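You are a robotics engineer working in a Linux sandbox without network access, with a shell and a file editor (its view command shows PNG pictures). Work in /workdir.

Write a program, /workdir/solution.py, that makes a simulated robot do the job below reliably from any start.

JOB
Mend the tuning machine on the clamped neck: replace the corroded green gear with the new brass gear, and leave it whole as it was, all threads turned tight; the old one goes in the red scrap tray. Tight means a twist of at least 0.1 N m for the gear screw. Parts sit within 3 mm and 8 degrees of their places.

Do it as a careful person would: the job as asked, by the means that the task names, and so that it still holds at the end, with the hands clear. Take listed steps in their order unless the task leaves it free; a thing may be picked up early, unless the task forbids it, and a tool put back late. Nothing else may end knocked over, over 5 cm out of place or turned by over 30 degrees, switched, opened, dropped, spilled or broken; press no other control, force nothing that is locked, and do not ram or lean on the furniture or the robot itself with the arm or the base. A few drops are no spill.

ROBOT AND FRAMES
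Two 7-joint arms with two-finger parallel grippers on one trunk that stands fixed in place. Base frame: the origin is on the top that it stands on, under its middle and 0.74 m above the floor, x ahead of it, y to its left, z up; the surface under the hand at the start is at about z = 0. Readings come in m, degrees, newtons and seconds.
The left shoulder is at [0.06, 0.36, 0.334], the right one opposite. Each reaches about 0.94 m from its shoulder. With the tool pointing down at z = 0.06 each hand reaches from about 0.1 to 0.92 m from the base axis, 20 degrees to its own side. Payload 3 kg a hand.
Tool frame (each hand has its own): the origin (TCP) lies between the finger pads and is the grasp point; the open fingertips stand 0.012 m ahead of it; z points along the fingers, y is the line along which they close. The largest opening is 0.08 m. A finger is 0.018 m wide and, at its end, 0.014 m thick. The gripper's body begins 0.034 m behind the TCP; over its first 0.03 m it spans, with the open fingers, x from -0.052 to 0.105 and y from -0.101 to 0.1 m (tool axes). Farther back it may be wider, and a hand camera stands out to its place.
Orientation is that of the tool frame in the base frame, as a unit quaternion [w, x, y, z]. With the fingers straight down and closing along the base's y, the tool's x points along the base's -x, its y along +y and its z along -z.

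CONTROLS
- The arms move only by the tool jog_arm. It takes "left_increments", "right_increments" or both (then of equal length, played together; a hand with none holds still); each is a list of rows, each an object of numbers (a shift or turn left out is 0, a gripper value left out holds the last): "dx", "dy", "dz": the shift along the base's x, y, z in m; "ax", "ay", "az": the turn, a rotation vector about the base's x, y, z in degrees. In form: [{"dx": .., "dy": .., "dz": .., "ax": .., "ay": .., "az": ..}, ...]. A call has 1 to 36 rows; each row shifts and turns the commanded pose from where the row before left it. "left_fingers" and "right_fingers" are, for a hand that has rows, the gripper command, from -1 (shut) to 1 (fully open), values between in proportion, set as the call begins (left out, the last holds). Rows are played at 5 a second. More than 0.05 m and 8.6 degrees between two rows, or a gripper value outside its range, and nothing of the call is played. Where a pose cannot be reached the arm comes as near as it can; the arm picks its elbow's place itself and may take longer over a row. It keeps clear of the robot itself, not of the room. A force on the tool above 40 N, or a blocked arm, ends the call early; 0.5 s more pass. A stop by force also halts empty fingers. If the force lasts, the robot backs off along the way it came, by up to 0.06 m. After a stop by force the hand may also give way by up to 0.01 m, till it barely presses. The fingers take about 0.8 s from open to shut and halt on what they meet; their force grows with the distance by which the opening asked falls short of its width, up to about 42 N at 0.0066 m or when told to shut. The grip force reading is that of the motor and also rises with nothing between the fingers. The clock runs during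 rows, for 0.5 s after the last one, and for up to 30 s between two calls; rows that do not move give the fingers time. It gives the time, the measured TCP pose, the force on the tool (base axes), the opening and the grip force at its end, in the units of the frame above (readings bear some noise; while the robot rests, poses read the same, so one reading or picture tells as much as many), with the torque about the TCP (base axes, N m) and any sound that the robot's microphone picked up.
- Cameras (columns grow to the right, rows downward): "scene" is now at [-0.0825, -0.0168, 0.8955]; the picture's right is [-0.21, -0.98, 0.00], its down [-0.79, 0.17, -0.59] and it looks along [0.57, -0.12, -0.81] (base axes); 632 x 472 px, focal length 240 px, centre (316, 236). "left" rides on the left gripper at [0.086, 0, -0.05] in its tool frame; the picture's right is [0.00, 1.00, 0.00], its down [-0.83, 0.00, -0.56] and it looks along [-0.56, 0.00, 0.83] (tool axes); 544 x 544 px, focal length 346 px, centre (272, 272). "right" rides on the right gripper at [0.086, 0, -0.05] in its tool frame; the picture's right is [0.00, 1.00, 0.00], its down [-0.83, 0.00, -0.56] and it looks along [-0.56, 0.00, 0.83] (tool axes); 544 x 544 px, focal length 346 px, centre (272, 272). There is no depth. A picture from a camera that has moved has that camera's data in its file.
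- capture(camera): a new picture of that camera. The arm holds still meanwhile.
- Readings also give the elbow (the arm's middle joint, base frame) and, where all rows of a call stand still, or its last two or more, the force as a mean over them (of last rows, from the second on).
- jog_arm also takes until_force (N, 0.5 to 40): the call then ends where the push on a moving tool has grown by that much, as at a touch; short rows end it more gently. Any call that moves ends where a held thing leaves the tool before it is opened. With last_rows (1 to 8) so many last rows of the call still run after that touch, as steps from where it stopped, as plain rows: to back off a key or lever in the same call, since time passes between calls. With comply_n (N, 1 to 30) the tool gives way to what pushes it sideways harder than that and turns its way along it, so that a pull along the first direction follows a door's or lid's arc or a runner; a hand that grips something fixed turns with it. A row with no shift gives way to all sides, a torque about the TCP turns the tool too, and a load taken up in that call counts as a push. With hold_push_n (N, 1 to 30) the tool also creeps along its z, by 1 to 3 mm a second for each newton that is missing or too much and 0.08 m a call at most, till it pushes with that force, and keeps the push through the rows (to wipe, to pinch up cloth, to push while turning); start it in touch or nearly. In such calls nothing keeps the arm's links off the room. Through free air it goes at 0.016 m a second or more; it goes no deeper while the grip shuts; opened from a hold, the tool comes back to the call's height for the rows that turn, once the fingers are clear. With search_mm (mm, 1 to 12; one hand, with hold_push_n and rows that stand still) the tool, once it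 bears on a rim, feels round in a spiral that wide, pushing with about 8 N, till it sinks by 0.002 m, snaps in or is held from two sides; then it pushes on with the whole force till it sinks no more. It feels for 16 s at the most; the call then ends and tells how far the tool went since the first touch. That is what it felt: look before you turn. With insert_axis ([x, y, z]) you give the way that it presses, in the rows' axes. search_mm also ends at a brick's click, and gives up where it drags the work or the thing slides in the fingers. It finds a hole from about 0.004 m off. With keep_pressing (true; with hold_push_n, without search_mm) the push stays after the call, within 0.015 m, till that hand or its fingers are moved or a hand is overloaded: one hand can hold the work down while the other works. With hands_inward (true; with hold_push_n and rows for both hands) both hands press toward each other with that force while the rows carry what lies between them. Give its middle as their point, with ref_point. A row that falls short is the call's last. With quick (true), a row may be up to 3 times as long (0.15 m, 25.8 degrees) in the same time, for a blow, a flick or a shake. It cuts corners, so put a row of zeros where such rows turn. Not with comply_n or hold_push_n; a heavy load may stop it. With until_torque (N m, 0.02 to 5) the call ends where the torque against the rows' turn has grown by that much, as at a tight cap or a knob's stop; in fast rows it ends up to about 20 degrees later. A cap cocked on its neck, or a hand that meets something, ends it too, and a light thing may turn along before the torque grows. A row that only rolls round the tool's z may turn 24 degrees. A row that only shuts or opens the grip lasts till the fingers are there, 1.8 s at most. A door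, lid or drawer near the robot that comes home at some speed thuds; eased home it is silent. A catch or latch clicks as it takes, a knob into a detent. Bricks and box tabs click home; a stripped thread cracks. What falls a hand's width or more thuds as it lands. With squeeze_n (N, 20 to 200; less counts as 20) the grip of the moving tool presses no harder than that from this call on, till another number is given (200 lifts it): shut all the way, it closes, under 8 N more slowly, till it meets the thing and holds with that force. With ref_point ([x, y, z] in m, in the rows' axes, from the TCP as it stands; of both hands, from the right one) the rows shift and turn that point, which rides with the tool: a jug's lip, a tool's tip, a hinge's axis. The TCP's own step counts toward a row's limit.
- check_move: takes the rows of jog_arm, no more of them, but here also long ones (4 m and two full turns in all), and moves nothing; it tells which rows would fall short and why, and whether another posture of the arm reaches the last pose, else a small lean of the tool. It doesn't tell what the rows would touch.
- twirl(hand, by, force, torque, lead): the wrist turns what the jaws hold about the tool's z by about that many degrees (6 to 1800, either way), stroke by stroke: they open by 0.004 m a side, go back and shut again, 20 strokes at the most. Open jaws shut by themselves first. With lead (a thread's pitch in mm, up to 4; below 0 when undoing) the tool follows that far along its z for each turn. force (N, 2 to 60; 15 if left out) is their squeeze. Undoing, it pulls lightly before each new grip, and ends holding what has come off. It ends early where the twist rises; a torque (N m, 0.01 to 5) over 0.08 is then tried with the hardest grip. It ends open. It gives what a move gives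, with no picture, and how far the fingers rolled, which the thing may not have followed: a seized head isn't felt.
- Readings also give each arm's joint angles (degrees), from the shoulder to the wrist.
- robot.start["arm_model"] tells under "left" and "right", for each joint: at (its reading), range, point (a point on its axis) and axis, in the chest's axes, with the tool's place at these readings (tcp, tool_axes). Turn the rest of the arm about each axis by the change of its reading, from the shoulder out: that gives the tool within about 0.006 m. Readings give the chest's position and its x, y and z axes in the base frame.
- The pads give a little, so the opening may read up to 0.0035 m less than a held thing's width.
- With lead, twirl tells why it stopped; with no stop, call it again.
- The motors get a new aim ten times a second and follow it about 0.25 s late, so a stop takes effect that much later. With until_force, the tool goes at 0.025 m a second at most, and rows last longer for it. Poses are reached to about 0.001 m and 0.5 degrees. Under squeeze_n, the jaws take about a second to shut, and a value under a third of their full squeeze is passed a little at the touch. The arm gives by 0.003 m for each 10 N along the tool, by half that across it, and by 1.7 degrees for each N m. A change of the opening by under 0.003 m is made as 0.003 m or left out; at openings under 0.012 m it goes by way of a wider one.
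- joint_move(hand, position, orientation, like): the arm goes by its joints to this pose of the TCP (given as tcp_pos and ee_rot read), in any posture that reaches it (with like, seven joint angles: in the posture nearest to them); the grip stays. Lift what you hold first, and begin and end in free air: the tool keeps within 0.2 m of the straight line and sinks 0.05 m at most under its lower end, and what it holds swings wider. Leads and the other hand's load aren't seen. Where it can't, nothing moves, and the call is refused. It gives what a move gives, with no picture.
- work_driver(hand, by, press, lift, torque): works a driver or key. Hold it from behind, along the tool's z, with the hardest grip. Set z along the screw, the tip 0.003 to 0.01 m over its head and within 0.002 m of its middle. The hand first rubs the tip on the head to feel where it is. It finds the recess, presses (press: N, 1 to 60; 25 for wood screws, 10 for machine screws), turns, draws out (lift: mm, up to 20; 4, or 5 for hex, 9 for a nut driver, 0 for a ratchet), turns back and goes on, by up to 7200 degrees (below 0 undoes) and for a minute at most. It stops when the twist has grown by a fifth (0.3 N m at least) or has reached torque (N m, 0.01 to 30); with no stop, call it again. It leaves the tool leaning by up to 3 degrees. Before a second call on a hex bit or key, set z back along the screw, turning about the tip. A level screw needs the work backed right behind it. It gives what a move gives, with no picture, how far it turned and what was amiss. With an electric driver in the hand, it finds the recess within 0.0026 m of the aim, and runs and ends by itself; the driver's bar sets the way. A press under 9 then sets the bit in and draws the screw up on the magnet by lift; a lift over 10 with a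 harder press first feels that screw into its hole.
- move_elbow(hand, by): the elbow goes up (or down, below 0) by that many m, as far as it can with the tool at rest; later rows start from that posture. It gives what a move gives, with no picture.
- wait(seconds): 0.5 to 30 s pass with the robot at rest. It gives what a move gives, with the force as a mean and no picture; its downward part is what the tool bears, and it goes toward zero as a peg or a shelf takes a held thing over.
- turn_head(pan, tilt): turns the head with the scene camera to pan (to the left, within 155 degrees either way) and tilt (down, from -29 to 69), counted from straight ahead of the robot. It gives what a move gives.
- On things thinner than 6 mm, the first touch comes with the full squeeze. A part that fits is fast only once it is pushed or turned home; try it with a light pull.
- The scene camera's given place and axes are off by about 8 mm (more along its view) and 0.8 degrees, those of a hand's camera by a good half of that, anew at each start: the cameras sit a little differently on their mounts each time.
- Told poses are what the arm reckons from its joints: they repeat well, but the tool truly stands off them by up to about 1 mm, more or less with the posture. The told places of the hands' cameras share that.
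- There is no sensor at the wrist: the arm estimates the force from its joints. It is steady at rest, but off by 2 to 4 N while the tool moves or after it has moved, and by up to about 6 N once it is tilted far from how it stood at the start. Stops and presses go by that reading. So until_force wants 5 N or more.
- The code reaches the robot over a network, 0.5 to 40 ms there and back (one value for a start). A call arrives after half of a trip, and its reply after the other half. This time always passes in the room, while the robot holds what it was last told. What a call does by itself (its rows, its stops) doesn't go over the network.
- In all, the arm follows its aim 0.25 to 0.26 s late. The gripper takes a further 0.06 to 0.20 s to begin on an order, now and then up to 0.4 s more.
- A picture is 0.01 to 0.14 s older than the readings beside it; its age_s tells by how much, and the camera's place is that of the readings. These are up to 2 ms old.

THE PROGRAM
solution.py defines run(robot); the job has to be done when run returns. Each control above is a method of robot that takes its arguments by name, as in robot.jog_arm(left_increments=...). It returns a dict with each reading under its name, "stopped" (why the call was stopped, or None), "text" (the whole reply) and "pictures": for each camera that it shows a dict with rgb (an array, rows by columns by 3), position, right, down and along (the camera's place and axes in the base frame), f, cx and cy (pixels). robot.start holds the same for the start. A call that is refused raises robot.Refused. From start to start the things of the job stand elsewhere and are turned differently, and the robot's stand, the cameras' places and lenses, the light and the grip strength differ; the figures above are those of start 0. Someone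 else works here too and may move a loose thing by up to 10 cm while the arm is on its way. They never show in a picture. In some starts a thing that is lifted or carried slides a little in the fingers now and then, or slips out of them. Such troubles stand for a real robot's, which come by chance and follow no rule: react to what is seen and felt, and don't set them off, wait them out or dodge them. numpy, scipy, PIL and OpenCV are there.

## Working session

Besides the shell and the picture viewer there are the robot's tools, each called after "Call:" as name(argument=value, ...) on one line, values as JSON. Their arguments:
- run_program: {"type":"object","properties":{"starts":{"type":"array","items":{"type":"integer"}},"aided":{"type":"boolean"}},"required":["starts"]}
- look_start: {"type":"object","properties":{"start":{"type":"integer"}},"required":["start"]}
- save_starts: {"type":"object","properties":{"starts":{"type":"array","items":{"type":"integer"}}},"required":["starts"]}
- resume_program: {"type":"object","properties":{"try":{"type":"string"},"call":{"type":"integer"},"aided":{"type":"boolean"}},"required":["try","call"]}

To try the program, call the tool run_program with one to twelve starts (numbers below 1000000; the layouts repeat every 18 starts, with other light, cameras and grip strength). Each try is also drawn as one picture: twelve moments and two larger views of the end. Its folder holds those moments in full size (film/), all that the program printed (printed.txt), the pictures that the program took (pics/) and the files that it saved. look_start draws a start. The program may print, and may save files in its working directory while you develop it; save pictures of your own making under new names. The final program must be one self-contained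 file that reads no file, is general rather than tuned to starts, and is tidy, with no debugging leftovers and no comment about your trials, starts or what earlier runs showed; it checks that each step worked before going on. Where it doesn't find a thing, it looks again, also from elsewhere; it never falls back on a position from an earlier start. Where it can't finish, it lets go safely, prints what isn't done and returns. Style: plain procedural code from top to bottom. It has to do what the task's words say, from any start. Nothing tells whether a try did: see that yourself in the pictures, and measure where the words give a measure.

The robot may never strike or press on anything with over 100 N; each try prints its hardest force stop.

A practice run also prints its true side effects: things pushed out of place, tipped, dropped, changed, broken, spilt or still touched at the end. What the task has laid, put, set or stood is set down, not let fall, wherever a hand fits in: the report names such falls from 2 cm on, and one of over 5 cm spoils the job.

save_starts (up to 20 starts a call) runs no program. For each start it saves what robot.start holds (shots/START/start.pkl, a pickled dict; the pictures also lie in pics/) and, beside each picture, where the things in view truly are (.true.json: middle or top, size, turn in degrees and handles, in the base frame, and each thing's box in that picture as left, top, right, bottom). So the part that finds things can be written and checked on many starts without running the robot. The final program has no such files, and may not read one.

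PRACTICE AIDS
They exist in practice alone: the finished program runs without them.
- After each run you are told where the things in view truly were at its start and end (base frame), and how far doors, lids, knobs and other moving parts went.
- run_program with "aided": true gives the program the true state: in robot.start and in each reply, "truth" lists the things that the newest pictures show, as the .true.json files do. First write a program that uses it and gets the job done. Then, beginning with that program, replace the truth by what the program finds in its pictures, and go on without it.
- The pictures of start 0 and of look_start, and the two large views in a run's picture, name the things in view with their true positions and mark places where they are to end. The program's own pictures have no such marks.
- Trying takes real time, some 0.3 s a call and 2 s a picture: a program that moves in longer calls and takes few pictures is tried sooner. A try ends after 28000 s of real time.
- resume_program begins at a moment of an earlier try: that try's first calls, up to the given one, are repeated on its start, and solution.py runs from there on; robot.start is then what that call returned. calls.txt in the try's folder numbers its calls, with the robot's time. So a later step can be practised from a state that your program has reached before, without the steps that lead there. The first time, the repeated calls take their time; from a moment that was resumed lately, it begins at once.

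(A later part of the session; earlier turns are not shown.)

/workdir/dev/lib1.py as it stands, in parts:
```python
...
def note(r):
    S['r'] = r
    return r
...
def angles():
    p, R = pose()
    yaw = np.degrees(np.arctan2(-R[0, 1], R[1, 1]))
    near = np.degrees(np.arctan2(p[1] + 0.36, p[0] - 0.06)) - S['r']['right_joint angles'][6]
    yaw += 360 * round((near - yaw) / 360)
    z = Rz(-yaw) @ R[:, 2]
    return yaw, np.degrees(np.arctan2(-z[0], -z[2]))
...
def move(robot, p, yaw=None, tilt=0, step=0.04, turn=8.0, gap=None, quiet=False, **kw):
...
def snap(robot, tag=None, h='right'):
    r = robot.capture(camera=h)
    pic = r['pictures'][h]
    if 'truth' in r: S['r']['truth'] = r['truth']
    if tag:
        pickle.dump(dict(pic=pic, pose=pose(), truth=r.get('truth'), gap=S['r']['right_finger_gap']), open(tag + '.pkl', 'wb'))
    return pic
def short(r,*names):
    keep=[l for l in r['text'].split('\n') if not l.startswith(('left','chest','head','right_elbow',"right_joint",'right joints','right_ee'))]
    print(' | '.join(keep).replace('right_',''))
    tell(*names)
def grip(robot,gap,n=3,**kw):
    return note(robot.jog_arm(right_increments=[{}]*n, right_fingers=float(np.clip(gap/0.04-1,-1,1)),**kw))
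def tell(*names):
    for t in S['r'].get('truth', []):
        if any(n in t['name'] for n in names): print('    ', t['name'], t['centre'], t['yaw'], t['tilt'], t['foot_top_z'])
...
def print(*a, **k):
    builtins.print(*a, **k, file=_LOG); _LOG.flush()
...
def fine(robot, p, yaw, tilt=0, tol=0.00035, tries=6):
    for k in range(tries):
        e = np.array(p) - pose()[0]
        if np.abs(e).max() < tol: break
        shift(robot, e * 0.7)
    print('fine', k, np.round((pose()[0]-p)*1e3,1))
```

```bash
cd /workdir && ls && ls dev runs && cat dev/lib1.py && cat dev/e9.py
```

```text
dev
pics
runs
shots
solution.py
start0
dev:
e1.py
e2.py
e3.py
e4.py
e5.py
e6.py
e7.py
e8.py
e9.py
lib0.py
lib1.py
mos.py

runs:
002_start1
003_start1
004_start1
005_start1
006_start1
007_start1
008_start1
009_start10
009_start14
009_start17
009_start19
009_start2
009_start20
009_start22
009_start23
009_start25
009_start4
009_start5
009_start7
010_start1
011_start1
012_start1
import numpy as np, cv2, pickle
from scipy.spatial.transform import Rotation as Rot
np.set_printoptions(precision=4, suppress=True, linewidth=160)
S = {}
DOWN = np.diag([-1.0, 1.0, -1.0])
def Rz(d): return Rot.from_euler('z', d, degrees=True).as_matrix()
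def Ry(d): return Rot.from_euler('y', d, degrees=True).as_matrix()
def Rx(d): return Rot.from_euler('x', d, degrees=True).as_matrix()
def ori(yaw, tilt=0): return Rz(yaw) @ Ry(tilt) @ DOWN
def note(r):
    S['r'] = r
    return r
def pose(h='right'):
    r = S['r']; q = r[h + '_ee_rot']
    return np.array(r[h + '_tcp_pos']), Rot.from_quat([q[1], q[2], q[3], q[0]]).as_matrix()
def angles():
    p, R = pose()
    yaw = np.degrees(np.arctan2(-R[0, 1], R[1, 1]))
    near = np.degrees(np.arctan2(p[1] + 0.36, p[0] - 0.06)) - S['r']['right_joint angles'][6]
    yaw += 360 * round((near - yaw) / 360)
    z = Rz(-yaw) @ R[:, 2]
    return yaw, np.degrees(np.arctan2(-z[0], -z[2]))
def row(d, w=(0,0,0)): return dict(zip(('dx', 'dy', 'dz', 'ax', 'ay', 'az'), map(float, np.r_[d, w])))
def move(robot, p, yaw=None, tilt=0, step=0.04, turn=8.0, gap=None, quiet=False, **kw):
    p0, R0 = pose(); y0, t0 = angles(); p = np.array(p, float)
    if yaw is None: yaw = y0
    n = int(max(1, np.ceil(np.linalg.norm(p - p0) / step), np.ceil(np.hypot(yaw - y0, tilt - t0) / turn)))
    rows = []
    for i in range(1, n + 1):
        R = ori(y0 + (yaw - y0) * i / n, t0 + (tilt - t0) * i / n)
        rows.append(row((p - p0) / n, Rot.from_matrix(R @ R0.T).as_rotvec(degrees=True))); R0 = R
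    if gap is not None: kw['right_fingers'] = float(np.clip(gap / 0.04 - 1, -1, 1))
    for i in range(0, len(rows), 36):
        r = note(robot.jog_arm(right_increments=rows[i:i + 36], **kw))
        if r['stopped']:
            print('stopped', r['stopped'])
            if 'until_force' not in kw: raise RuntimeError(r['text'])
            break
    p1, R1 = pose()
    if not quiet: print('at', p1, 'err', np.round((p1 - p)*1e3,1), 'rot', np.round(Rot.from_matrix(R1 @ R0.T).as_rotvec(degrees=True),1), 'F', r['right_force'], 'gap', r['right_finger_gap'], 't', r['clock'], 'j', np.round(r['right_joint angles']).astype(int), 'el', r['right_elbow'][2])
    return r
def park_left(robot):
    p = np.array(S['r']['left_tcp_pos']); d = np.array([0.45, 0.38, 0.35]) - p
    n = int(np.ceil(np.linalg.norm(d) / 0.04))
    note(robot.jog_arm(left_increments=[row(d / n)] * n))
CAM = np.array([0.086, 0, -0.05]); ALONG = np.array([-0.5632, 0, 0.8263])
def view(robot, target, dist, yaw, tilt, **kw):
    return move(robot, np.array(target) - ori(yaw, tilt) @ (CAM + ALONG * dist), yaw, tilt, **kw)
def truth(name):
    for t in S['r'].get('truth', []):
        if t['name'] == name: return t
def snap(robot, tag=None, h='right'):
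    r = robot.capture(camera=h)
    pic = r['pictures'][h]
    if 'truth' in r: S['r']['truth'] = r['truth']
    if tag:
        pickle.dump(dict(pic=pic, pose=pose(), truth=r.get('truth'), gap=S['r']['right_finger_gap']), open(tag + '.pkl', 'wb'))
    return pic
def short(r,*names):
    keep=[l for l in r['text'].split('\n') if not l.startswith(('left','chest','head','right_elbow',"right_joint",'right joints','right_ee'))]
    print(' | '.join(keep).replace('right_',''))
    tell(*names)
def grip(robot,gap,n=3,**kw):
    return note(robot.jog_arm(right_increments=[{}]*n, right_fingers=float(np.clip(gap/0.04-1,-1,1)),**kw))
def tell(*names):
    for t in S['r'].get('truth', []):
        if any(n in t['name'] for n in names): print('    ', t['name'], t['centre'], t['yaw'], t['tilt'], t['foot_top_z'])
import builtins
_LOG = open('log.txt', 'w')
def print(*a, **k):
    builtins.print(*a, **k, file=_LOG); _LOG.flush()
def shift(robot, d, n=1, **kw):
    return note(robot.jog_arm(right_increments=[row(np.array(d)/n)]*n, **kw))
def fine(robot, p, yaw, tilt=0, tol=0.00035, tries=6):
    for k in range(tries):
        e = np.array(p) - pose()[0]
        if np.abs(e).max() < tol: break
        shift(robot, e * 0.7)
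    print('fine', k, np.round((pose()[0]-p)*1e3,1))
def run(robot):
    note(robot.start); N=('gear screw',)
    G=np.array([0.6287,-0.1055,0]); D=np.array([0.294,-0.196,0])
    move(robot,G+[0,0,0.22],0,gap=0.06); move(robot,D+[0,0,0.22],0); move(robot,D+[0,0,0.14],0); fine(robot,D+[0,0,0.138],0)
    grip(robot,0); move(robot,D+[0,0,0.24],0,step=0.025); move(robot,G+[0,0,0.24],0); move(robot,G+[0,0,0.218],0); snap(robot); tell('screw')
    for tq in (0.12,0.2,0.3,0.45,0.6,0.9):
        r=note(robot.work_driver(hand='right',by=360,press=10 if tq<0.4 else 25,lift=4,torque=tq)); print(tq); short(r,'screw'); print(angles())
        move(robot,G+[0,0,0.218],quiet=True)
```

View /workdir/start0/pics/000_scene.png

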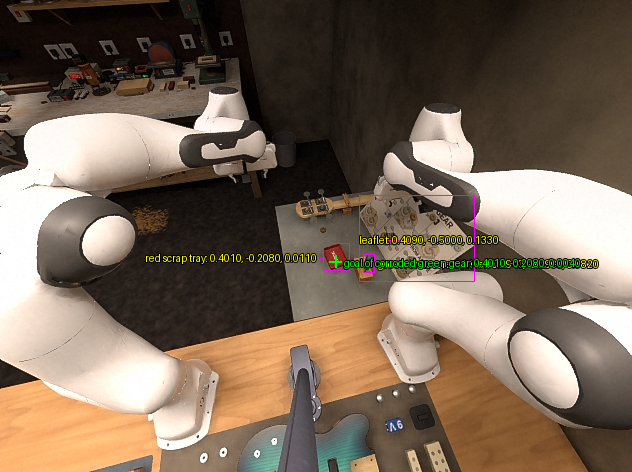

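```bash
cd /workdir && cat dev/mos.py && ls runs/002_start1 runs/008_start1 runs/010_start1 runs/012_start1 && cat runs/012_start1/log.txt | head -50; cat shots/1/pics/000_scene.true.json 2>/dev/null | head -60; ls shots/1 shots/1/pics
```

```text
import sys, pickle, numpy as np, cv2
from PIL import Image
def load(f):
    if f.endswith('.pkl'): return pickle.load(open(f,'rb'))['pic']['rgb']
    return np.array(Image.open(f).convert('RGB'))
def mosaic(ims, cols, out):
    h=max(i.shape[0] for i in ims); w=max(i.shape[1] for i in ims)
    rows=(len(ims)+cols-1)//cols
    M=np.zeros((rows*h,cols*w,3),np.uint8)
    for k,i in enumerate(ims):
        M[(k//cols)*h:(k//cols)*h+i.shape[0],(k%cols)*w:(k%cols)*w+i.shape[1]]=i
    Image.fromarray(M).save(out)
if __name__=='__main__':
    mosaic([load(f) for f in sys.argv[3:]], int(sys.argv[2]), sys.argv[1])
runs/002_start1:
calls.txt
d0.pkl
d1.pkl
film
film.png
g0.pkl
g1.pkl
g2.pkl
g3.pkl
g4.pkl
leaf0.pkl
leaf1.pkl
leaf2.pkl
pics
printed.txt
solution.py

runs/008_start1:
calls.txt
film
film.png
g0.pkl
g1.pkl
g2.pkl
g3.pkl
g4.pkl
g5.pkl
g6.pkl
h0.pkl
h1.pkl
h2.pkl
p0.pkl
p1.pkl
p1b.pkl
p2.pkl
pics
printed.txt
s0.pkl
s1.pkl
s2.pkl
s3.pkl
s4.pkl
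s5.pkl
s6.pkl
solution.py
w0.pkl
w1.pkl
w2.pkl
w3.pkl
w4.pkl
w5.pkl

runs/010_start1:
a0.pkl
a1.pkl
a10.pkl
a11.pkl
a12.pkl
a13.pkl
a14.pkl
a15.pkl
a16.pkl
a2.pkl
a3.pkl
a4.pkl
a5.pkl
a6.pkl
a7.pkl
a8.pkl
a9.pkl
calls.txt
film
film.png
log.txt
pics
printed.txt
solution.py

runs/012_start1:
calls.txt
film
film.png
log.txt
printed.txt
solution.py
at [ 0.6286 -0.1057  0.2199] err [-0.1 -0.2 -0.1] rot [ 0.   0.2 -0.1] F [-0.1, -1.6, -0.1] gap 0.0601 t 393.8 j [ 20  20   4 109  -2  51  25] el 0.604
at [ 0.294  -0.1957  0.2197] err [ 0.   0.3 -0.3] rot [ 0.1 -0.1  0.1] F [0.1, -0.7, 1.3] gap 0.0601 t 396.1 j [ 28 -40   9 173   8  47  29] el 0.628
at [ 0.2931 -0.1957  0.1403] err [-0.9  0.3  0.3] rot [0.  0.2 0.1] F [0.0, -0.3, 1.8] gap 0.0601 t 397.4 j [ -3 -30  52 174  45  34   6] el 0.6329
fine 5 [-0.1  0.3 -0.4]
stopped stopped in row 5 (right hand): the held thing left the tool; the commanded pose is now the measured one
{"time_s": 0.0, "things": [{"name": "new brass gear", "centre": [0.37, -0.052, 0.004], "size": [0.028, 0.028, 0.008], "yaw": 5.0, "tilt": 0, "foot_top_z": [0.0, 0.008], "box": [303, 269, 310, 275]}, {"name": "thick gear washer", "centre": [0.629, -0.105, 0.072], "size": [0.018, 0.017, 0.004], "yaw": 180.0, "tilt": 0, "foot_top_z": [0.07, 0.074]}, {"name": "gear screw", "centre": [0.629, -0.105, 0.071], "size": [0.011, 0.011, 0.013], "yaw": 180.0, "tilt": 0, "foot_top_z": [0.065, 0.078]}, {"name": "corroded green gear", "centre": [0.629, -0.105, 0.066], "size": [0.028, 0.028, 0.008], "yaw": 180.0, "tilt": 0, "foot_top_z": [0.062, 0.07]}, {"name": "tray", "top": [0.453, -0.189, 0.004], "size": [0.094, 0.074], "yaw": -41.0}, {"name": "leaflet", "centre": [0.396, -0.396, 0.133], "size": [0.42, 0.193, 0.265], "yaw": 177.0, "tilt": 0, "foot_top_z": [0.0, 0.265],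 "box": [351, 175, 440, 304]}, {"name": "green cross screwdriver", "centre": [0.294, -0.196, 0.082], "size": [0.029, 0.025, 0.155], "yaw": 180.0, "tilt": 1, "foot_top_z": [0.004, 0.159], "box": [343, 262, 352, 280]}, {"name": "red scrap tray", "centre": [0.453, -0.189, 0.011], "size": [0.1, 0.08, 0.022], "yaw": -41.0, "tilt": 0, "foot_top_z": [0.0, 0.022], "box": [321, 237, 347, 263]}]}shots/1:
pics
start.pkl

shots/1/pics:
000_left.json
000_left.png
000_left.true.json
000_right.json
000_right.png
000_right.true.json
000_scene.json
000_scene.png
000_scene.true.json
```

```bash
cd /workdir && python dev/mos.py /tmp/m1.png 3 runs/002_start1/g0.pkl runs/002_start1/g1.pkl runs/002_start1/g2.pkl runs/002_start1/g3.pkl runs/002_start1/g4.pkl runs/002_start1/d0.pkl && python dev/mos.py /tmp/m2.png 3 runs/008_start1/s0.pkl runs/008_start1/w0.pkl runs/008_start1/g0.pkl runs/008_start1/p0.pkl runs/008_start1/p1.pkl runs/008_start1/p2.pkl
```

```text
(no output)
```

View /tmp/m1.png

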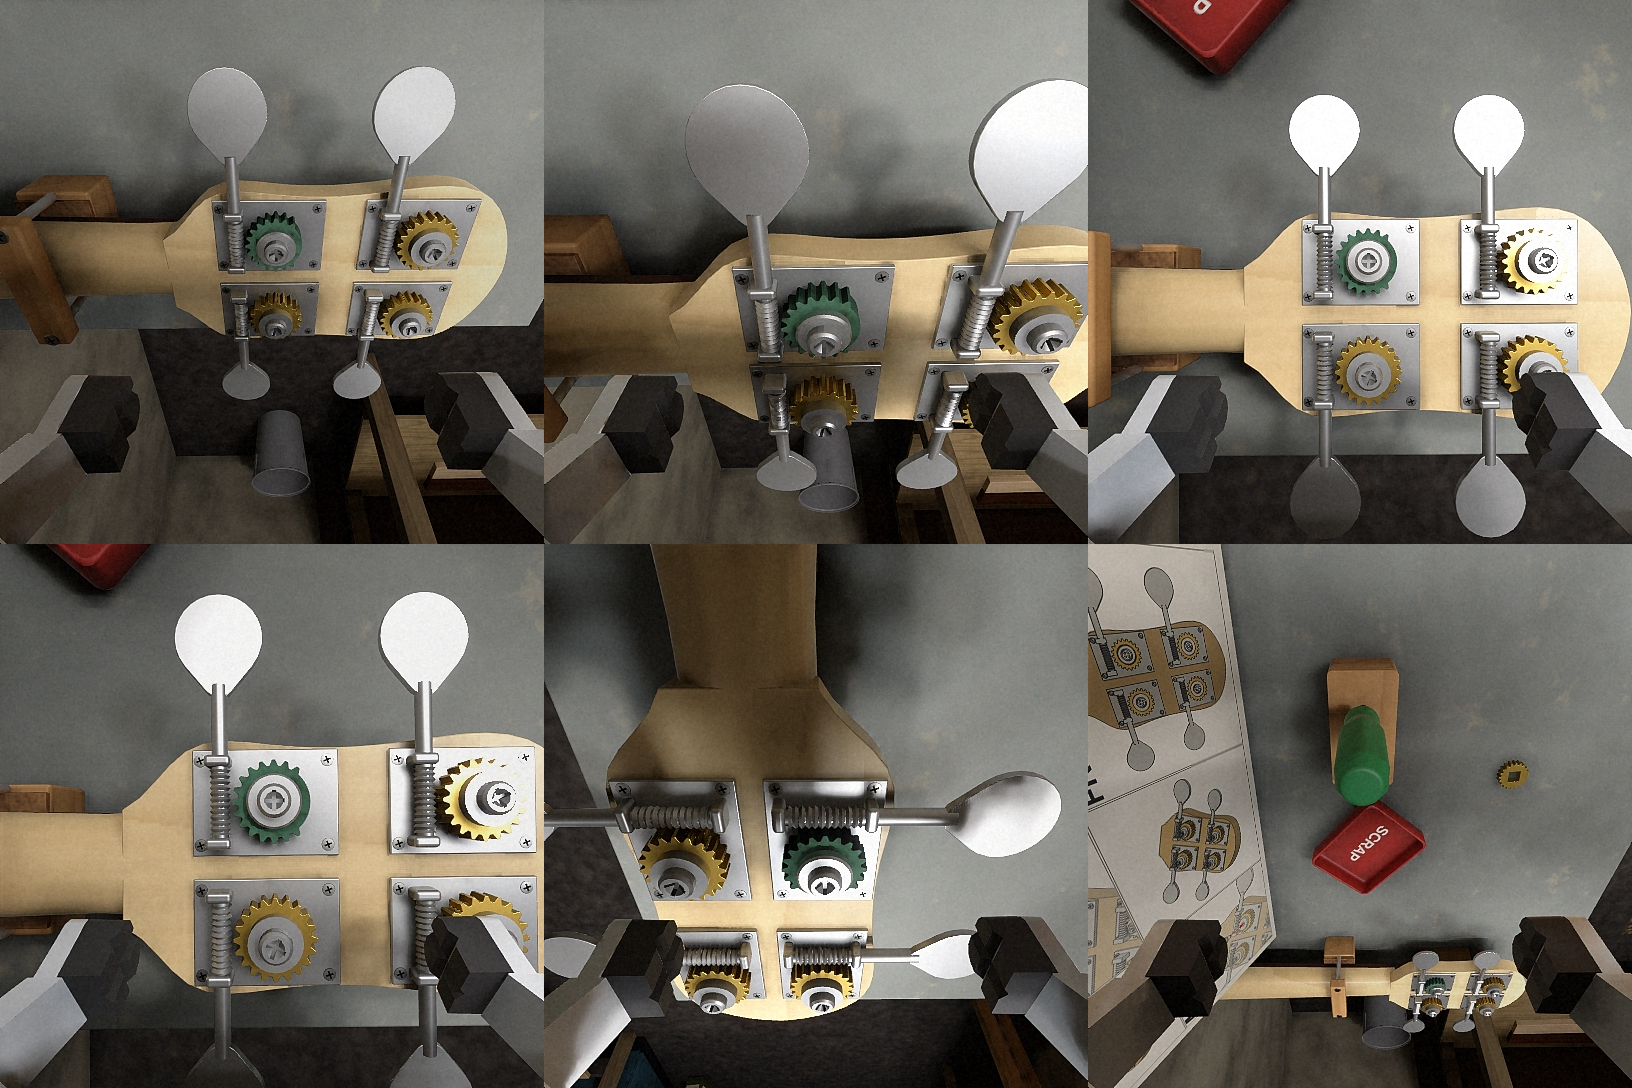

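View /tmp/m2.png

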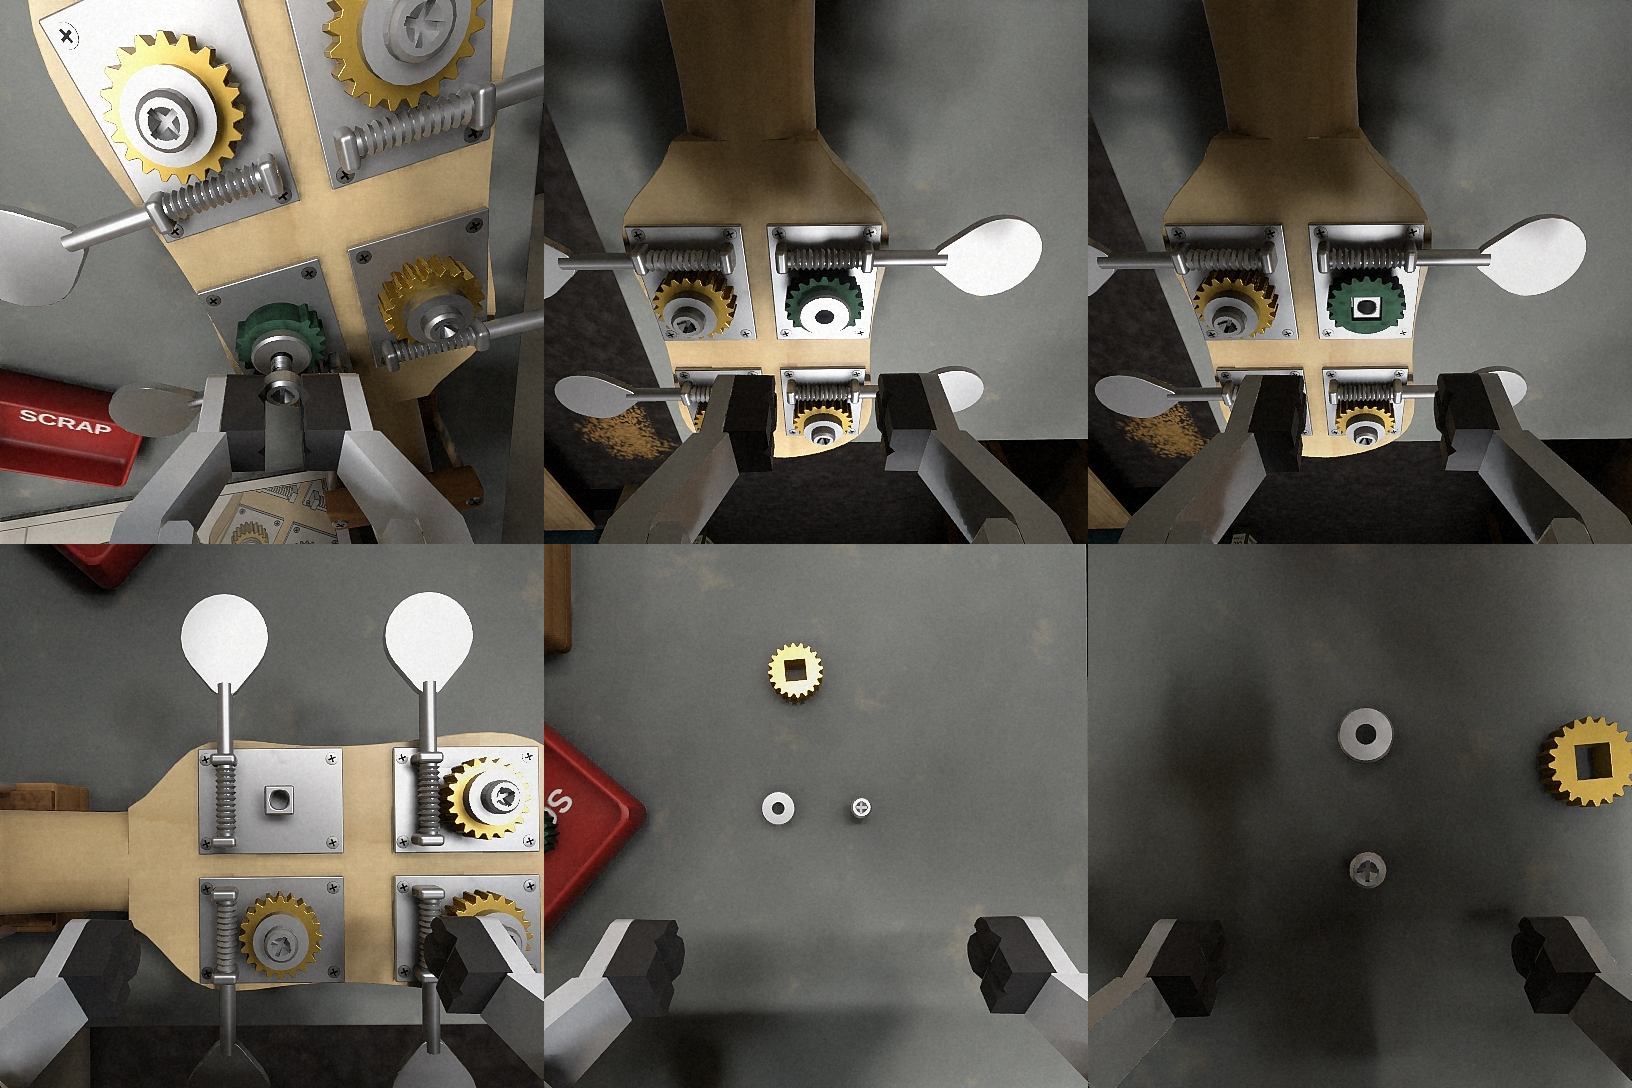

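```bash
cd /workdir && tail -20 runs/011_start1/log.txt; tail -8 runs/011_start1/calls.txt | cut -c1-250; cat > dev/e9.py <<'E'
def run(robot):
    note(robot.start); N=('gear screw',)
    G=np.array([0.6287,-0.1055,0]); D=np.array([0.294,-0.196,0])
    move(robot,G+[0,0,0.22],0,gap=0.06); move(robot,D+[0,0,0.22],0)
    for k in range(3):
        move(robot,D+[0,0,0.14],0,gap=0.06); fine(robot,D+[0,0,0.138],0)
        grip(robot,0,n=6)
        try:
            move(robot,D+[0,0,0.24],0,step=0.025); break
        except RuntimeError: 
            snap(robot); tell('driver'); grip(robot,0.06); move(robot,D+[0,0,0.22],0)
    move(robot,G+[0,0,0.24],0); move(robot,G+[0,0,0.218],0); snap(robot,'t0'); tell('screw')
    for tq in (0.12,0.16,0.2,0.3,0.45,0.6,0.9):
        r=note(robot.work_driver(hand='right',by=360,press=10 if tq<0.4 else 25,lift=4,torque=tq)); print(tq); short(r,'screw'); print(angles())
        move(robot,G+[0,0,0.218],quiet=True); snap(robot); tell('screw')
E
cat dev/lib1.py dev/e9.py > solution.py
```

```text
roll -4 yaw 124.3 Tz -0.22 screw -122.0 gap 0.009 [2.8, 0.2, 1.0] None
roll -4 yaw 120.3 Tz -0.09 screw -125.0 gap 0.009 [-0.7, 0.1, 0.3] None
roll -4 yaw 116.2 Tz -0.03 screw -128.0 gap 0.009 [-0.2, -0.3, 0.7] None
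roll -4 yaw 112.3 Tz 0.05 screw -131.0 gap 0.009 [-0.2, -0.4, 0.9] None
roll -4 yaw 108.4 Tz -0.07 screw -134.0 gap 0.0094 [-1.0, -2.3, 0.6] None
roll -4 yaw 104.1 Tz -0.09 screw -136.0 gap 0.0094 [-0.1, -1.1, 0.4] None
roll -4 yaw 100.1 Tz 0.01 screw -139.0 gap 0.0094 [-0.8, -0.5, 0.9] None
roll -4 yaw 96.3 Tz -0.06 screw -141.0 gap 0.0094 [0.9, -1.3, 0.0] None
roll -4 yaw 92.1 Tz -0.04 screw -142.0 gap 0.009 [0.3, -0.8, 1.5] None
roll -4 yaw 88.2 Tz 0.11 screw -143.0 gap 0.009 [0.9, -0.2, 1.5] None
roll -4 yaw 84.2 Tz 0.0 screw -143.0 gap 0.009 [0.7, 0.7, 0.4] None
roll -4 yaw 80.3 Tz -0.06 screw -143.0 gap 0.009 [0.2, -0.3, 0.6] None
roll -4 yaw 76.2 Tz -0.06 screw -143.0 gap 0.009 [1.5, 0.1, 1.0] None
roll -4 yaw 72.0 Tz -0.14 screw -143.0 gap 0.009 [0.8, -0.8, 0.4] None
roll -4 yaw 68.2 Tz -0.11 screw -143.0 gap 0.0094 [1.0, -1.1, 0.6] None
roll -4 yaw 64.0 Tz -0.12 screw -143.0 gap 0.009 [-0.9, -1.2, 0.6] None
roll -4 yaw 60.4 Tz -0.05 screw -143.0 gap 0.009 [-0.6, -0.7, 0.6] None
roll -4 yaw 56.3 Tz -0.07 screw -143.0 gap 0.009 [-0.7, 0.0, 0.8] None
roll -4 yaw 52.5 Tz -0.02 screw -144.0 gap 0.009 [-1.5, 0.0, 1.4] None
roll -4 yaw 48.2 Tz -0.03 screw -144.0 gap 0.009 [-0.9, -0.2, 1.0] None
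137 386.1 s jog_arm
138 386.9 s jog_arm
139 387.6 s jog_arm
140 388.3 s jog_arm
141 389.0 s jog_arm
142 389.8 s jog_arm
143 390.5 s jog_arm
144 391.8 s jog_arm
```

Call:
resume_program(try="011_start1", call=144, aided=true)

```text
start 1: the program ran to its end; ended at 706 s after 35 calls; force stops 0; side effects: tm driver is still touched; picture: runs/013_start1/film.png
truly, at the start (base frame, m): new brass gear middle [0.37, -0.052, 0.004], turned 5.0 degrees; thick gear washer middle [0.629, -0.105, 0.072], turned 180.0 degrees; gear screw middle [0.629, -0.105, 0.071], turned 180.0 degrees; corroded green gear middle [0.629, -0.105, 0.066], turned 180.0 degrees; tray top [0.453, -0.189, 0.004], turned -41.0 degrees; leaflet middle [0.396, -0.396, 0.133], turned 177.0 degrees; green cross screwdriver middle [0.294, -0.196, 0.082], turned 180.0 degrees; red scrap tray middle [0.453, -0.189, 0.011], turned -41.0 degrees
truly, at the end (base frame, m): new brass gear middle [0.37, -0.052, 0.004], turned 5.0 degrees; thick gear washer middle [0.63, -0.105, 0.072], turned 172.0 degrees; gear screw middle [0.629, -0.105, 0.071], turned 163.0 degrees; corroded green gear middle [0.629, -0.105, 0.066], turned 177.0 degrees; tray top [0.453, -0.189, 0.004], turned -41.0 degrees; green cross screwdriver middle [0.631, -0.106, 0.164], turned -33.0 degrees; red scrap tray middle [0.453, -0.189, 0.011], turned -41.0 degrees; leaflet middle [0.396, -0.396, 0.133], turned 177.0 degrees
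```

```bash
cd /workdir && cat runs/013_start1/log.txt | cut -c1-700
```

```text
at [ 0.6286 -0.105   0.2199] err [-0.1  0.5 -0.1] rot [-0.1  0.1  0.1] F [0.0, -1.8, -0.1] gap 0.0601 t 393.9 j [ 21  20   4 109  -2  51  25] el 0.603
at [ 0.2934 -0.1969  0.2191] err [-0.6 -0.9 -0.9] rot [ 0.3 -0.1 -0.3] F [-0.8, -0.8, 1.0] gap 0.0601 t 396.2 j [ 28 -40   9 173   8  47  29] el 0.628
at [ 0.2941 -0.1956  0.1413] err [0.1 0.4 1.3] rot [-0.1  0.3  0.3] F [-0.4, 0.0, 1.9] gap 0.0601 t 397.4 j [ -2 -29  50 174  42  34   7] el 0.6359
fine 5 [-0.2  0.   0.7]
at [ 0.2937 -0.1961  0.2403] err [-0.3 -0.1  0.3] rot [ 0.   0.1 -0.1] F [-0.4, -1.2, -0.9] gap 0.0248 t 405.5 j [  0 -52  40 169  35  60   8] el 0.5799
at [ 0.6293 -0.1055  0.2404] err [0.6 0.  0.4] rot [ 0.   0.1 -0.2] F [0.3, -0.7, 0.2] gap 0.0248 t 408.6 j [-20  26  49 107 -24  57  40] el 0.593
at [ 0.6285 -0.1052  0.2179] err [-0.2  0.3 -0.1] rot [-0.1 -0.1  0.1] F [-0.4, -0.7, 0.3] gap 0.0248 t 409.3 j [-19  28  48 108 -25  55  40] el 0.5869
     gear screw [0.629, -0.105, 0.071] -144.0 0 [0.065, 0.078]
     green cross screwdriver [0.629, -0.104, 0.162] 180.0 0 [0.084, 0.239]
0.12
clock: 472.0 | tcp_pos: [0.6244, -0.1087, 0.2075] | force: [-1.2, -0.3, 2.3] | mean force: [-0.58, -0.66, 2.79] | wrist_torque: [0.09, -0.07, 0.01] | finger_gap: 0.0248 | grasp_force: 32.3 | turned: 0.0 | stopped: the bit has found no recess
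     gear screw [0.629, -0.105, 0.071] -144.0 0 [0.065, 0.078]
     green cross screwdriver [0.624, -0.109, 0.151] -78.0 1 [0.073, 0.229]
(np.float64(101.93262371481165), np.float64(-0.4954890333592673))
     gear screw [0.629, -0.105, 0.071] -144.0 0 [0.065, 0.078]
     green cross screwdriver [0.629, -0.106, 0.162] -78.0 1 [0.084, 0.24]
0.16
clock: 486.3 | tcp_pos: [0.6306, -0.1065, 0.2085] | force: [-1.7, -0.9, 0.7] | wrist_torque: [0.09, -0.11, -0.02] | finger_gap: 0.0248 | grasp_force: 31.5 | turned: 64.0 | stopped: the twist has grown
     gear screw [0.629, -0.105, 0.071] -151.0 0 [0.065, 0.078]
     green cross screwdriver [0.63, -0.106, 0.152] -152.0 1 [0.074, 0.23]
(np.float64(27.77367926074063), np.float64(-1.2209618630524923))
     gear screw [0.629, -0.105, 0.071] -151.0 0 [0.065, 0.078]
     green cross screwdriver [0.627, -0.106, 0.161] -152.0 2 [0.083, 0.239]
0.2
clock: 533.3 | tcp_pos: [0.6281, -0.1064, 0.2083] | force: [-0.4, -0.8, 0.1] | wrist_torque: [0.21, 0.07, -0.12] | finger_gap: 0.0248 | grasp_force: 32.0 | turned: 5.0 | stopped: the twist has grown
     gear screw [0.629, -0.105, 0.071] -160.0 0 [0.065, 0.078]
     green cross screwdriver [0.628, -0.106, 0.152] -70.0 1 [0.074, 0.23]
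(np.float64(109.77889755631891), np.float64(-1.5791709754279242))
     gear screw [0.629, -0.105, 0.071] -160.0 0 [0.065, 0.078]
     green cross screwdriver [0.629, -0.107, 0.162] -70.0 1 [0.084, 0.24]
0.3
clock: 546.3 | tcp_pos: [0.6271, -0.1053, 0.2082] | force: [1.0, 0.4, 0.9] | wrist_torque: [0.1, -0.02, -0.07] | finger_gap: 0.0248 | grasp_force: 32.1 | turned: 68.0 | stopped: the twist has grown
     gear screw [0.629, -0.105, 0.071] -171.0 0 [0.065, 0.078]
     green cross screwdriver [0.628, -0.105, 0.152] -170.0 1 [0.074, 0.23]
(np.float64(9.630263452879024), np.float64(-2.369942150667586))
     gear screw [0.629, -0.105, 0.071] -171.0 0 [0.065, 0.078]
     green cross screwdriver [0.627, -0.105, 0.162] -170.0 2 [0.084, 0.24]
0.45
clock: 613.2 | tcp_pos: [0.6245, -0.108, 0.2155] | force: [-0.5, 0.0, -0.2] | wrist_torque: [0.05, -0.01, -0.27] | finger_gap: 0.0248 | grasp_force: 31.9 | turned: 81.0
     gear screw [0.629, -0.105, 0.071] -171.0 0 [0.065, 0.078]
     green cross screwdriver [0.624, -0.107, 0.16] 113.0 0 [0.083, 0.238]
(np.float64(-67.47639577647655), np.float64(-1.5583769458933208))
     gear screw [0.629, -0.105, 0.071] -171.0 0 [0.065, 0.078]
     green cross screwdriver [0.627, -0.103, 0.163] 113.0 2 [0.085, 0.241]
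0.6
clock: 662.0 | tcp_pos: [0.6279, -0.102, 0.2071] | force: [-1.3, -1.4, 3.9] | wrist_torque: [0.18, 0.1, -0.07] | finger_gap: 0.0248 | grasp_force: 32.3 | turned: 18.0 | stopped: the twist has grown
     gear screw [0.629, -0.105, 0.071] 163.0 0 [0.065, 0.078]
     green cross screwdriver [0.628, -0.103, 0.152] -111.0 2 [0.074, 0.23]
(np.float64(68.63414087342113), np.float64(-1.4152248260991356))
     gear screw [0.629, -0.105, 0.071] 163.0 0 [0.065, 0.078]
     green cross screwdriver [0.627, -0.107, 0.163] -111.0 3 [0.085, 0.241]
0.9
clock: 704.7 | tcp_pos: [0.6319, -0.1137, 0.2059] | force: [0.2, 0.0, 0.1] | wrist_torque: [0.13, 0.13, -0.04] | finger_gap: 0.0248 | grasp_force: 32.1 | turned: 359.0
     gear screw [0.629, -0.105, 0.071] 163.0 0 [0.065, 0.078]
     green cross screwdriver [0.632, -0.113, 0.152] -33.0 1 [0.074, 0.229]
(np.float64(146.99905646070277), np.float64(-1.7209254234629698))
     gear screw [0.629, -0.105, 0.071] 163.0 0 [0.065, 0.078]
     green cross screwdriver [0.631, -0.106, 0.164] -33.0 1 [0.086, 0.242]
```

```bash
cd /workdir && for d in runs/009_*; do echo $d; grep -o "grasp[^|]*" $d/printed.txt $d/log.txt 2>/dev/null | head -2; done; head -30 runs/009_start2/printed.txt | cut -c1-250; cat dev/e8.py
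```

```text
runs/009_start10
runs/009_start14
runs/009_start17
runs/009_start19
runs/009_start2
runs/009_start20
runs/009_start22
runs/009_start23
runs/009_start25
runs/009_start4
runs/009_start5
runs/009_start7
0 grip t 13.9 in hand [ 1  0 11] tilt 0 yaw 281 gap 0.0264 f 22.1
0lift t 15.4 in hand [ 1  0 11] tilt 0 yaw 281 gap 0.0264 f 21.7
0carry t 17.3 in hand [ 1  1 11] tilt 0 yaw 282 gap 0.0264 f 22.0
0turn t 20.3 in hand [ 1 -1 11] tilt 0 yaw 281 gap 0.0264 f 22.1
wait t 23.8 in hand [ 1  0 10] tilt 0 yaw 281 gap 0.0264 f 21.8
0back t 26.7 in hand [ 1  1 11] tilt 0 yaw 282 gap 0.0264 f 22.1
0low t 27.9 in hand [ 1  0 11] tilt 0 yaw 281 gap 0.0264 f 22.7
stopped stopped in row 4 (right hand): the force on the tool changed by as much as was asked; the commanded pose now lies on the row's line, as far along as the tool got
MOVED up new brass gear [ 0.411 -0.12   0.011] [ 0.411 -0.12   0.004] -79.0 0 t 31.9
1 grip t 37.3 in hand [ 0  0 10] tilt 0 yaw 282 gap 0.0264 f 21.7
1lift t 38.8 in hand [ 0  1 10] tilt 0 yaw 281 gap 0.0264 f 22.0
1carry t 40.5 in hand [ 0  1 10] tilt 0 yaw 281 gap 0.0264 f 21.7
1turn t 43.4 in hand [ 0 -1 10] tilt 1 yaw 281 gap 0.0264 f 21.8
wait t 46.9 in hand [ 1 -1 10] tilt 1 yaw 281 gap 0.0264 f 21.9
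1back t 50.0 in hand [ 0  0 10] tilt 0 yaw 282 gap 0.0264 f 21.5
1low t 51.1 in hand [ 0  1 10] tilt 0 yaw 281 gap 0.0264 f 22.2
stopped stopped in row 4 (right hand): the force on the tool changed by as much as was asked; the commanded pose now lies on the row's line, as far along as the tool got
MOVED up new brass gear [ 0.411 -0.12   0.011] [ 0.411 -0.119  0.004] -79.0 0 t 55.1
2 grip t 60.5 in hand [-1  1 10] tilt 0 yaw 281 gap 0.0264 f 22.0
2lift t 62.0 in hand [-1  1 10] tilt 0 yaw 281 gap 0.0264 f 22.2
2carry t 63.7 in hand [-1  1 10] tilt 0 yaw 281 gap 0.0264 f 22.2
2turn t 66.6 in hand [ 0  0 10] tilt 0 yaw 281 gap 0.0264 f 21.9
wait t 70.1 in hand [ 0 -1 10] tilt 0 yaw 281 gap 0.0264 f 21.2
2back t 73.0 in hand [-1  1 10] tilt 0 yaw 281 gap 0.0264 f 22.2
2low t 74.2 in hand [-1  0 10] tilt 0 yaw 281 gap 0.0264 f 22.3
stopped stopped in row 4 (right hand): the force on the tool changed by as much as was asked; the commanded pose now lies on the row's line, as far along as the tool got
MOVED up new brass gear [ 0.411 -0.119  0.011] [ 0.412 -0.118  0.004] -79.0 0 t 78.0
3 grip t 83.6 in hand [-1  0 10] tilt 0 yaw 281 gap 0.0269 f 21.7
3lift t 85.1 in hand [-1  1  9] tilt 0 yaw 281 gap 0.0269 f 22.2
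3carry t 86.8 in hand [ 0  1 10] tilt 0 yaw 281 gap 0.0269 f 22.0
def roll(robot, deg, n=1, **kw):
    r = note(robot.jog_arm(right_increments=[row((0,0,0),(0,0,deg/n))]*n, **kw))
    t = truth('gear screw')
    print('roll', deg, 'yaw %.1f'%angles()[0], 'Tz', r['right_wrist_torque'][2], 'screw', t and t['yaw'], 'gap', r['right_finger_gap'], r['right_force'], r['stopped'])
    return r
def run(robot):
    note(robot.start); N=('gear screw','washer')
    G=np.array([0.6287,-0.1055,0])
    move(robot,G+[0,0,0.0872],90,gap=0.02); fine(robot,G+[0,0,0.0872],90); snap(robot)
    for k in range(5): roll(robot,-4)
    grip(robot,0); snap(robot); short(S['r'],*N)
    for k in range(14): roll(robot,-4)
    short(note(robot.wait(seconds=1)),*N)
    grip(robot,0.02); short(S['r'],*N)
    for k in range(2): roll(robot,-4)
    r=note(robot.twirl(hand='right',by=360,force=15,lead=1,torque=0.2)); short(r,*N); print(r['text'].split('\n')[-3:])
    r=note(robot.twirl(hand='right',by=360,force=60,lead=1,torque=0.15)); short(r,*N); print(r['text'].split('\n')[-3:])
    move(robot,G+[0,0,0.0872],60,gap=0.02); fine(robot,G+[0,0,0.0872],60)
    for k in range(3): roll(robot,4)
    grip(robot,0); snap(robot); short(S['r'],*N)
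    for k in range(14): roll(robot,4)
    for k in range(20): roll(robot,-4)
    grip(robot,0.02)
```

```bash
cd /workdir && for d in runs/009_*; do echo $d $(head -1 $d/printed.txt | cut -c1-100); done; grep -n "twirl\|hard\|twist" runs/011_start1/log.txt | cut -c1-600
```

```text
runs/009_start10 0 grip t 15.7 in hand [ 0 0 10] tilt 0 yaw 252 gap 0.0257 f 36.8
runs/009_start14 0 grip t 15.4 in hand [-1 0 11] tilt 0 yaw 187 gap 0.0265 f 29.7
runs/009_start17 0 grip t 15.2 in hand [ 0 0 10] tilt 0 yaw 55 gap 0.0265 f 43.3
runs/009_start19 0 grip t 16.3 in hand [ 0 0 10] tilt 0 yaw 5 gap 0.0266 f 24.8
runs/009_start2 0 grip t 13.9 in hand [ 1 0 11] tilt 0 yaw 281 gap 0.0264 f 22.1
runs/009_start20 0 grip t 14.2 in hand [ 0 0 10] tilt 0 yaw 281 gap 0.0265 f 37.8
runs/009_start22 0 grip t 14.5 in hand [ 0 1 10] tilt 0 yaw 284 gap 0.0262 f 36.3
runs/009_start23 0 grip t 13.1 in hand [ 0 0 10] tilt 0 yaw 314 gap 0.0269 f 28.4
runs/009_start25 0 grip t 13.8 in hand [ 0 0 10] tilt 0 yaw 40 gap 0.0269 f 37.4
runs/009_start4 0 grip t 15.1 in hand [ 0 -1 11] tilt 0 yaw 283 gap 0.0265 f 24.8
runs/009_start5 0 grip t 15.5 in hand [ 1 0 11] tilt 0 yaw 314 gap 0.027 f 33.7
runs/009_start7 0 grip t 13.6 in hand [0 1 9] tilt 0 yaw 40 gap 0.0269 f 32.6
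33:clock: 331.9 | tcp_pos: [0.6291, -0.1053, 0.087] | force: [-1.0, 0.1, 0.1] | mean force: [-1.05, 0.0, 0.22] | wrist_torque: [-0.04, -0.07, -0.06] | finger_gap: 0.0169 | grasp_force: 0.1 | fingers rolled: 150.0 | strokes: 4 | stopped: it turns too hard, or the strokes slip, at about 0.17 N m
36:['fingers rolled: 150.0', 'strokes: 4', 'stopped: it turns too hard, or the strokes slip, at about 0.17 N m']
37:clock: 358.6 | tcp_pos: [0.6291, -0.1049, 0.0872] | force: [0.2, -0.5, 1.0] | mean force: [0.1, -0.69, 0.95] | wrist_torque: [0.1, 0.03, -0.06] | finger_gap: 0.0162 | grasp_force: 0.1 | fingers rolled: 146.0 | strokes: 4 | stopped: the twist at the wrist rose to the torque asked for
40:['fingers rolled: 146.0', 'strokes: 4', 'stopped: the twist at the wrist rose to the torque asked for']
```

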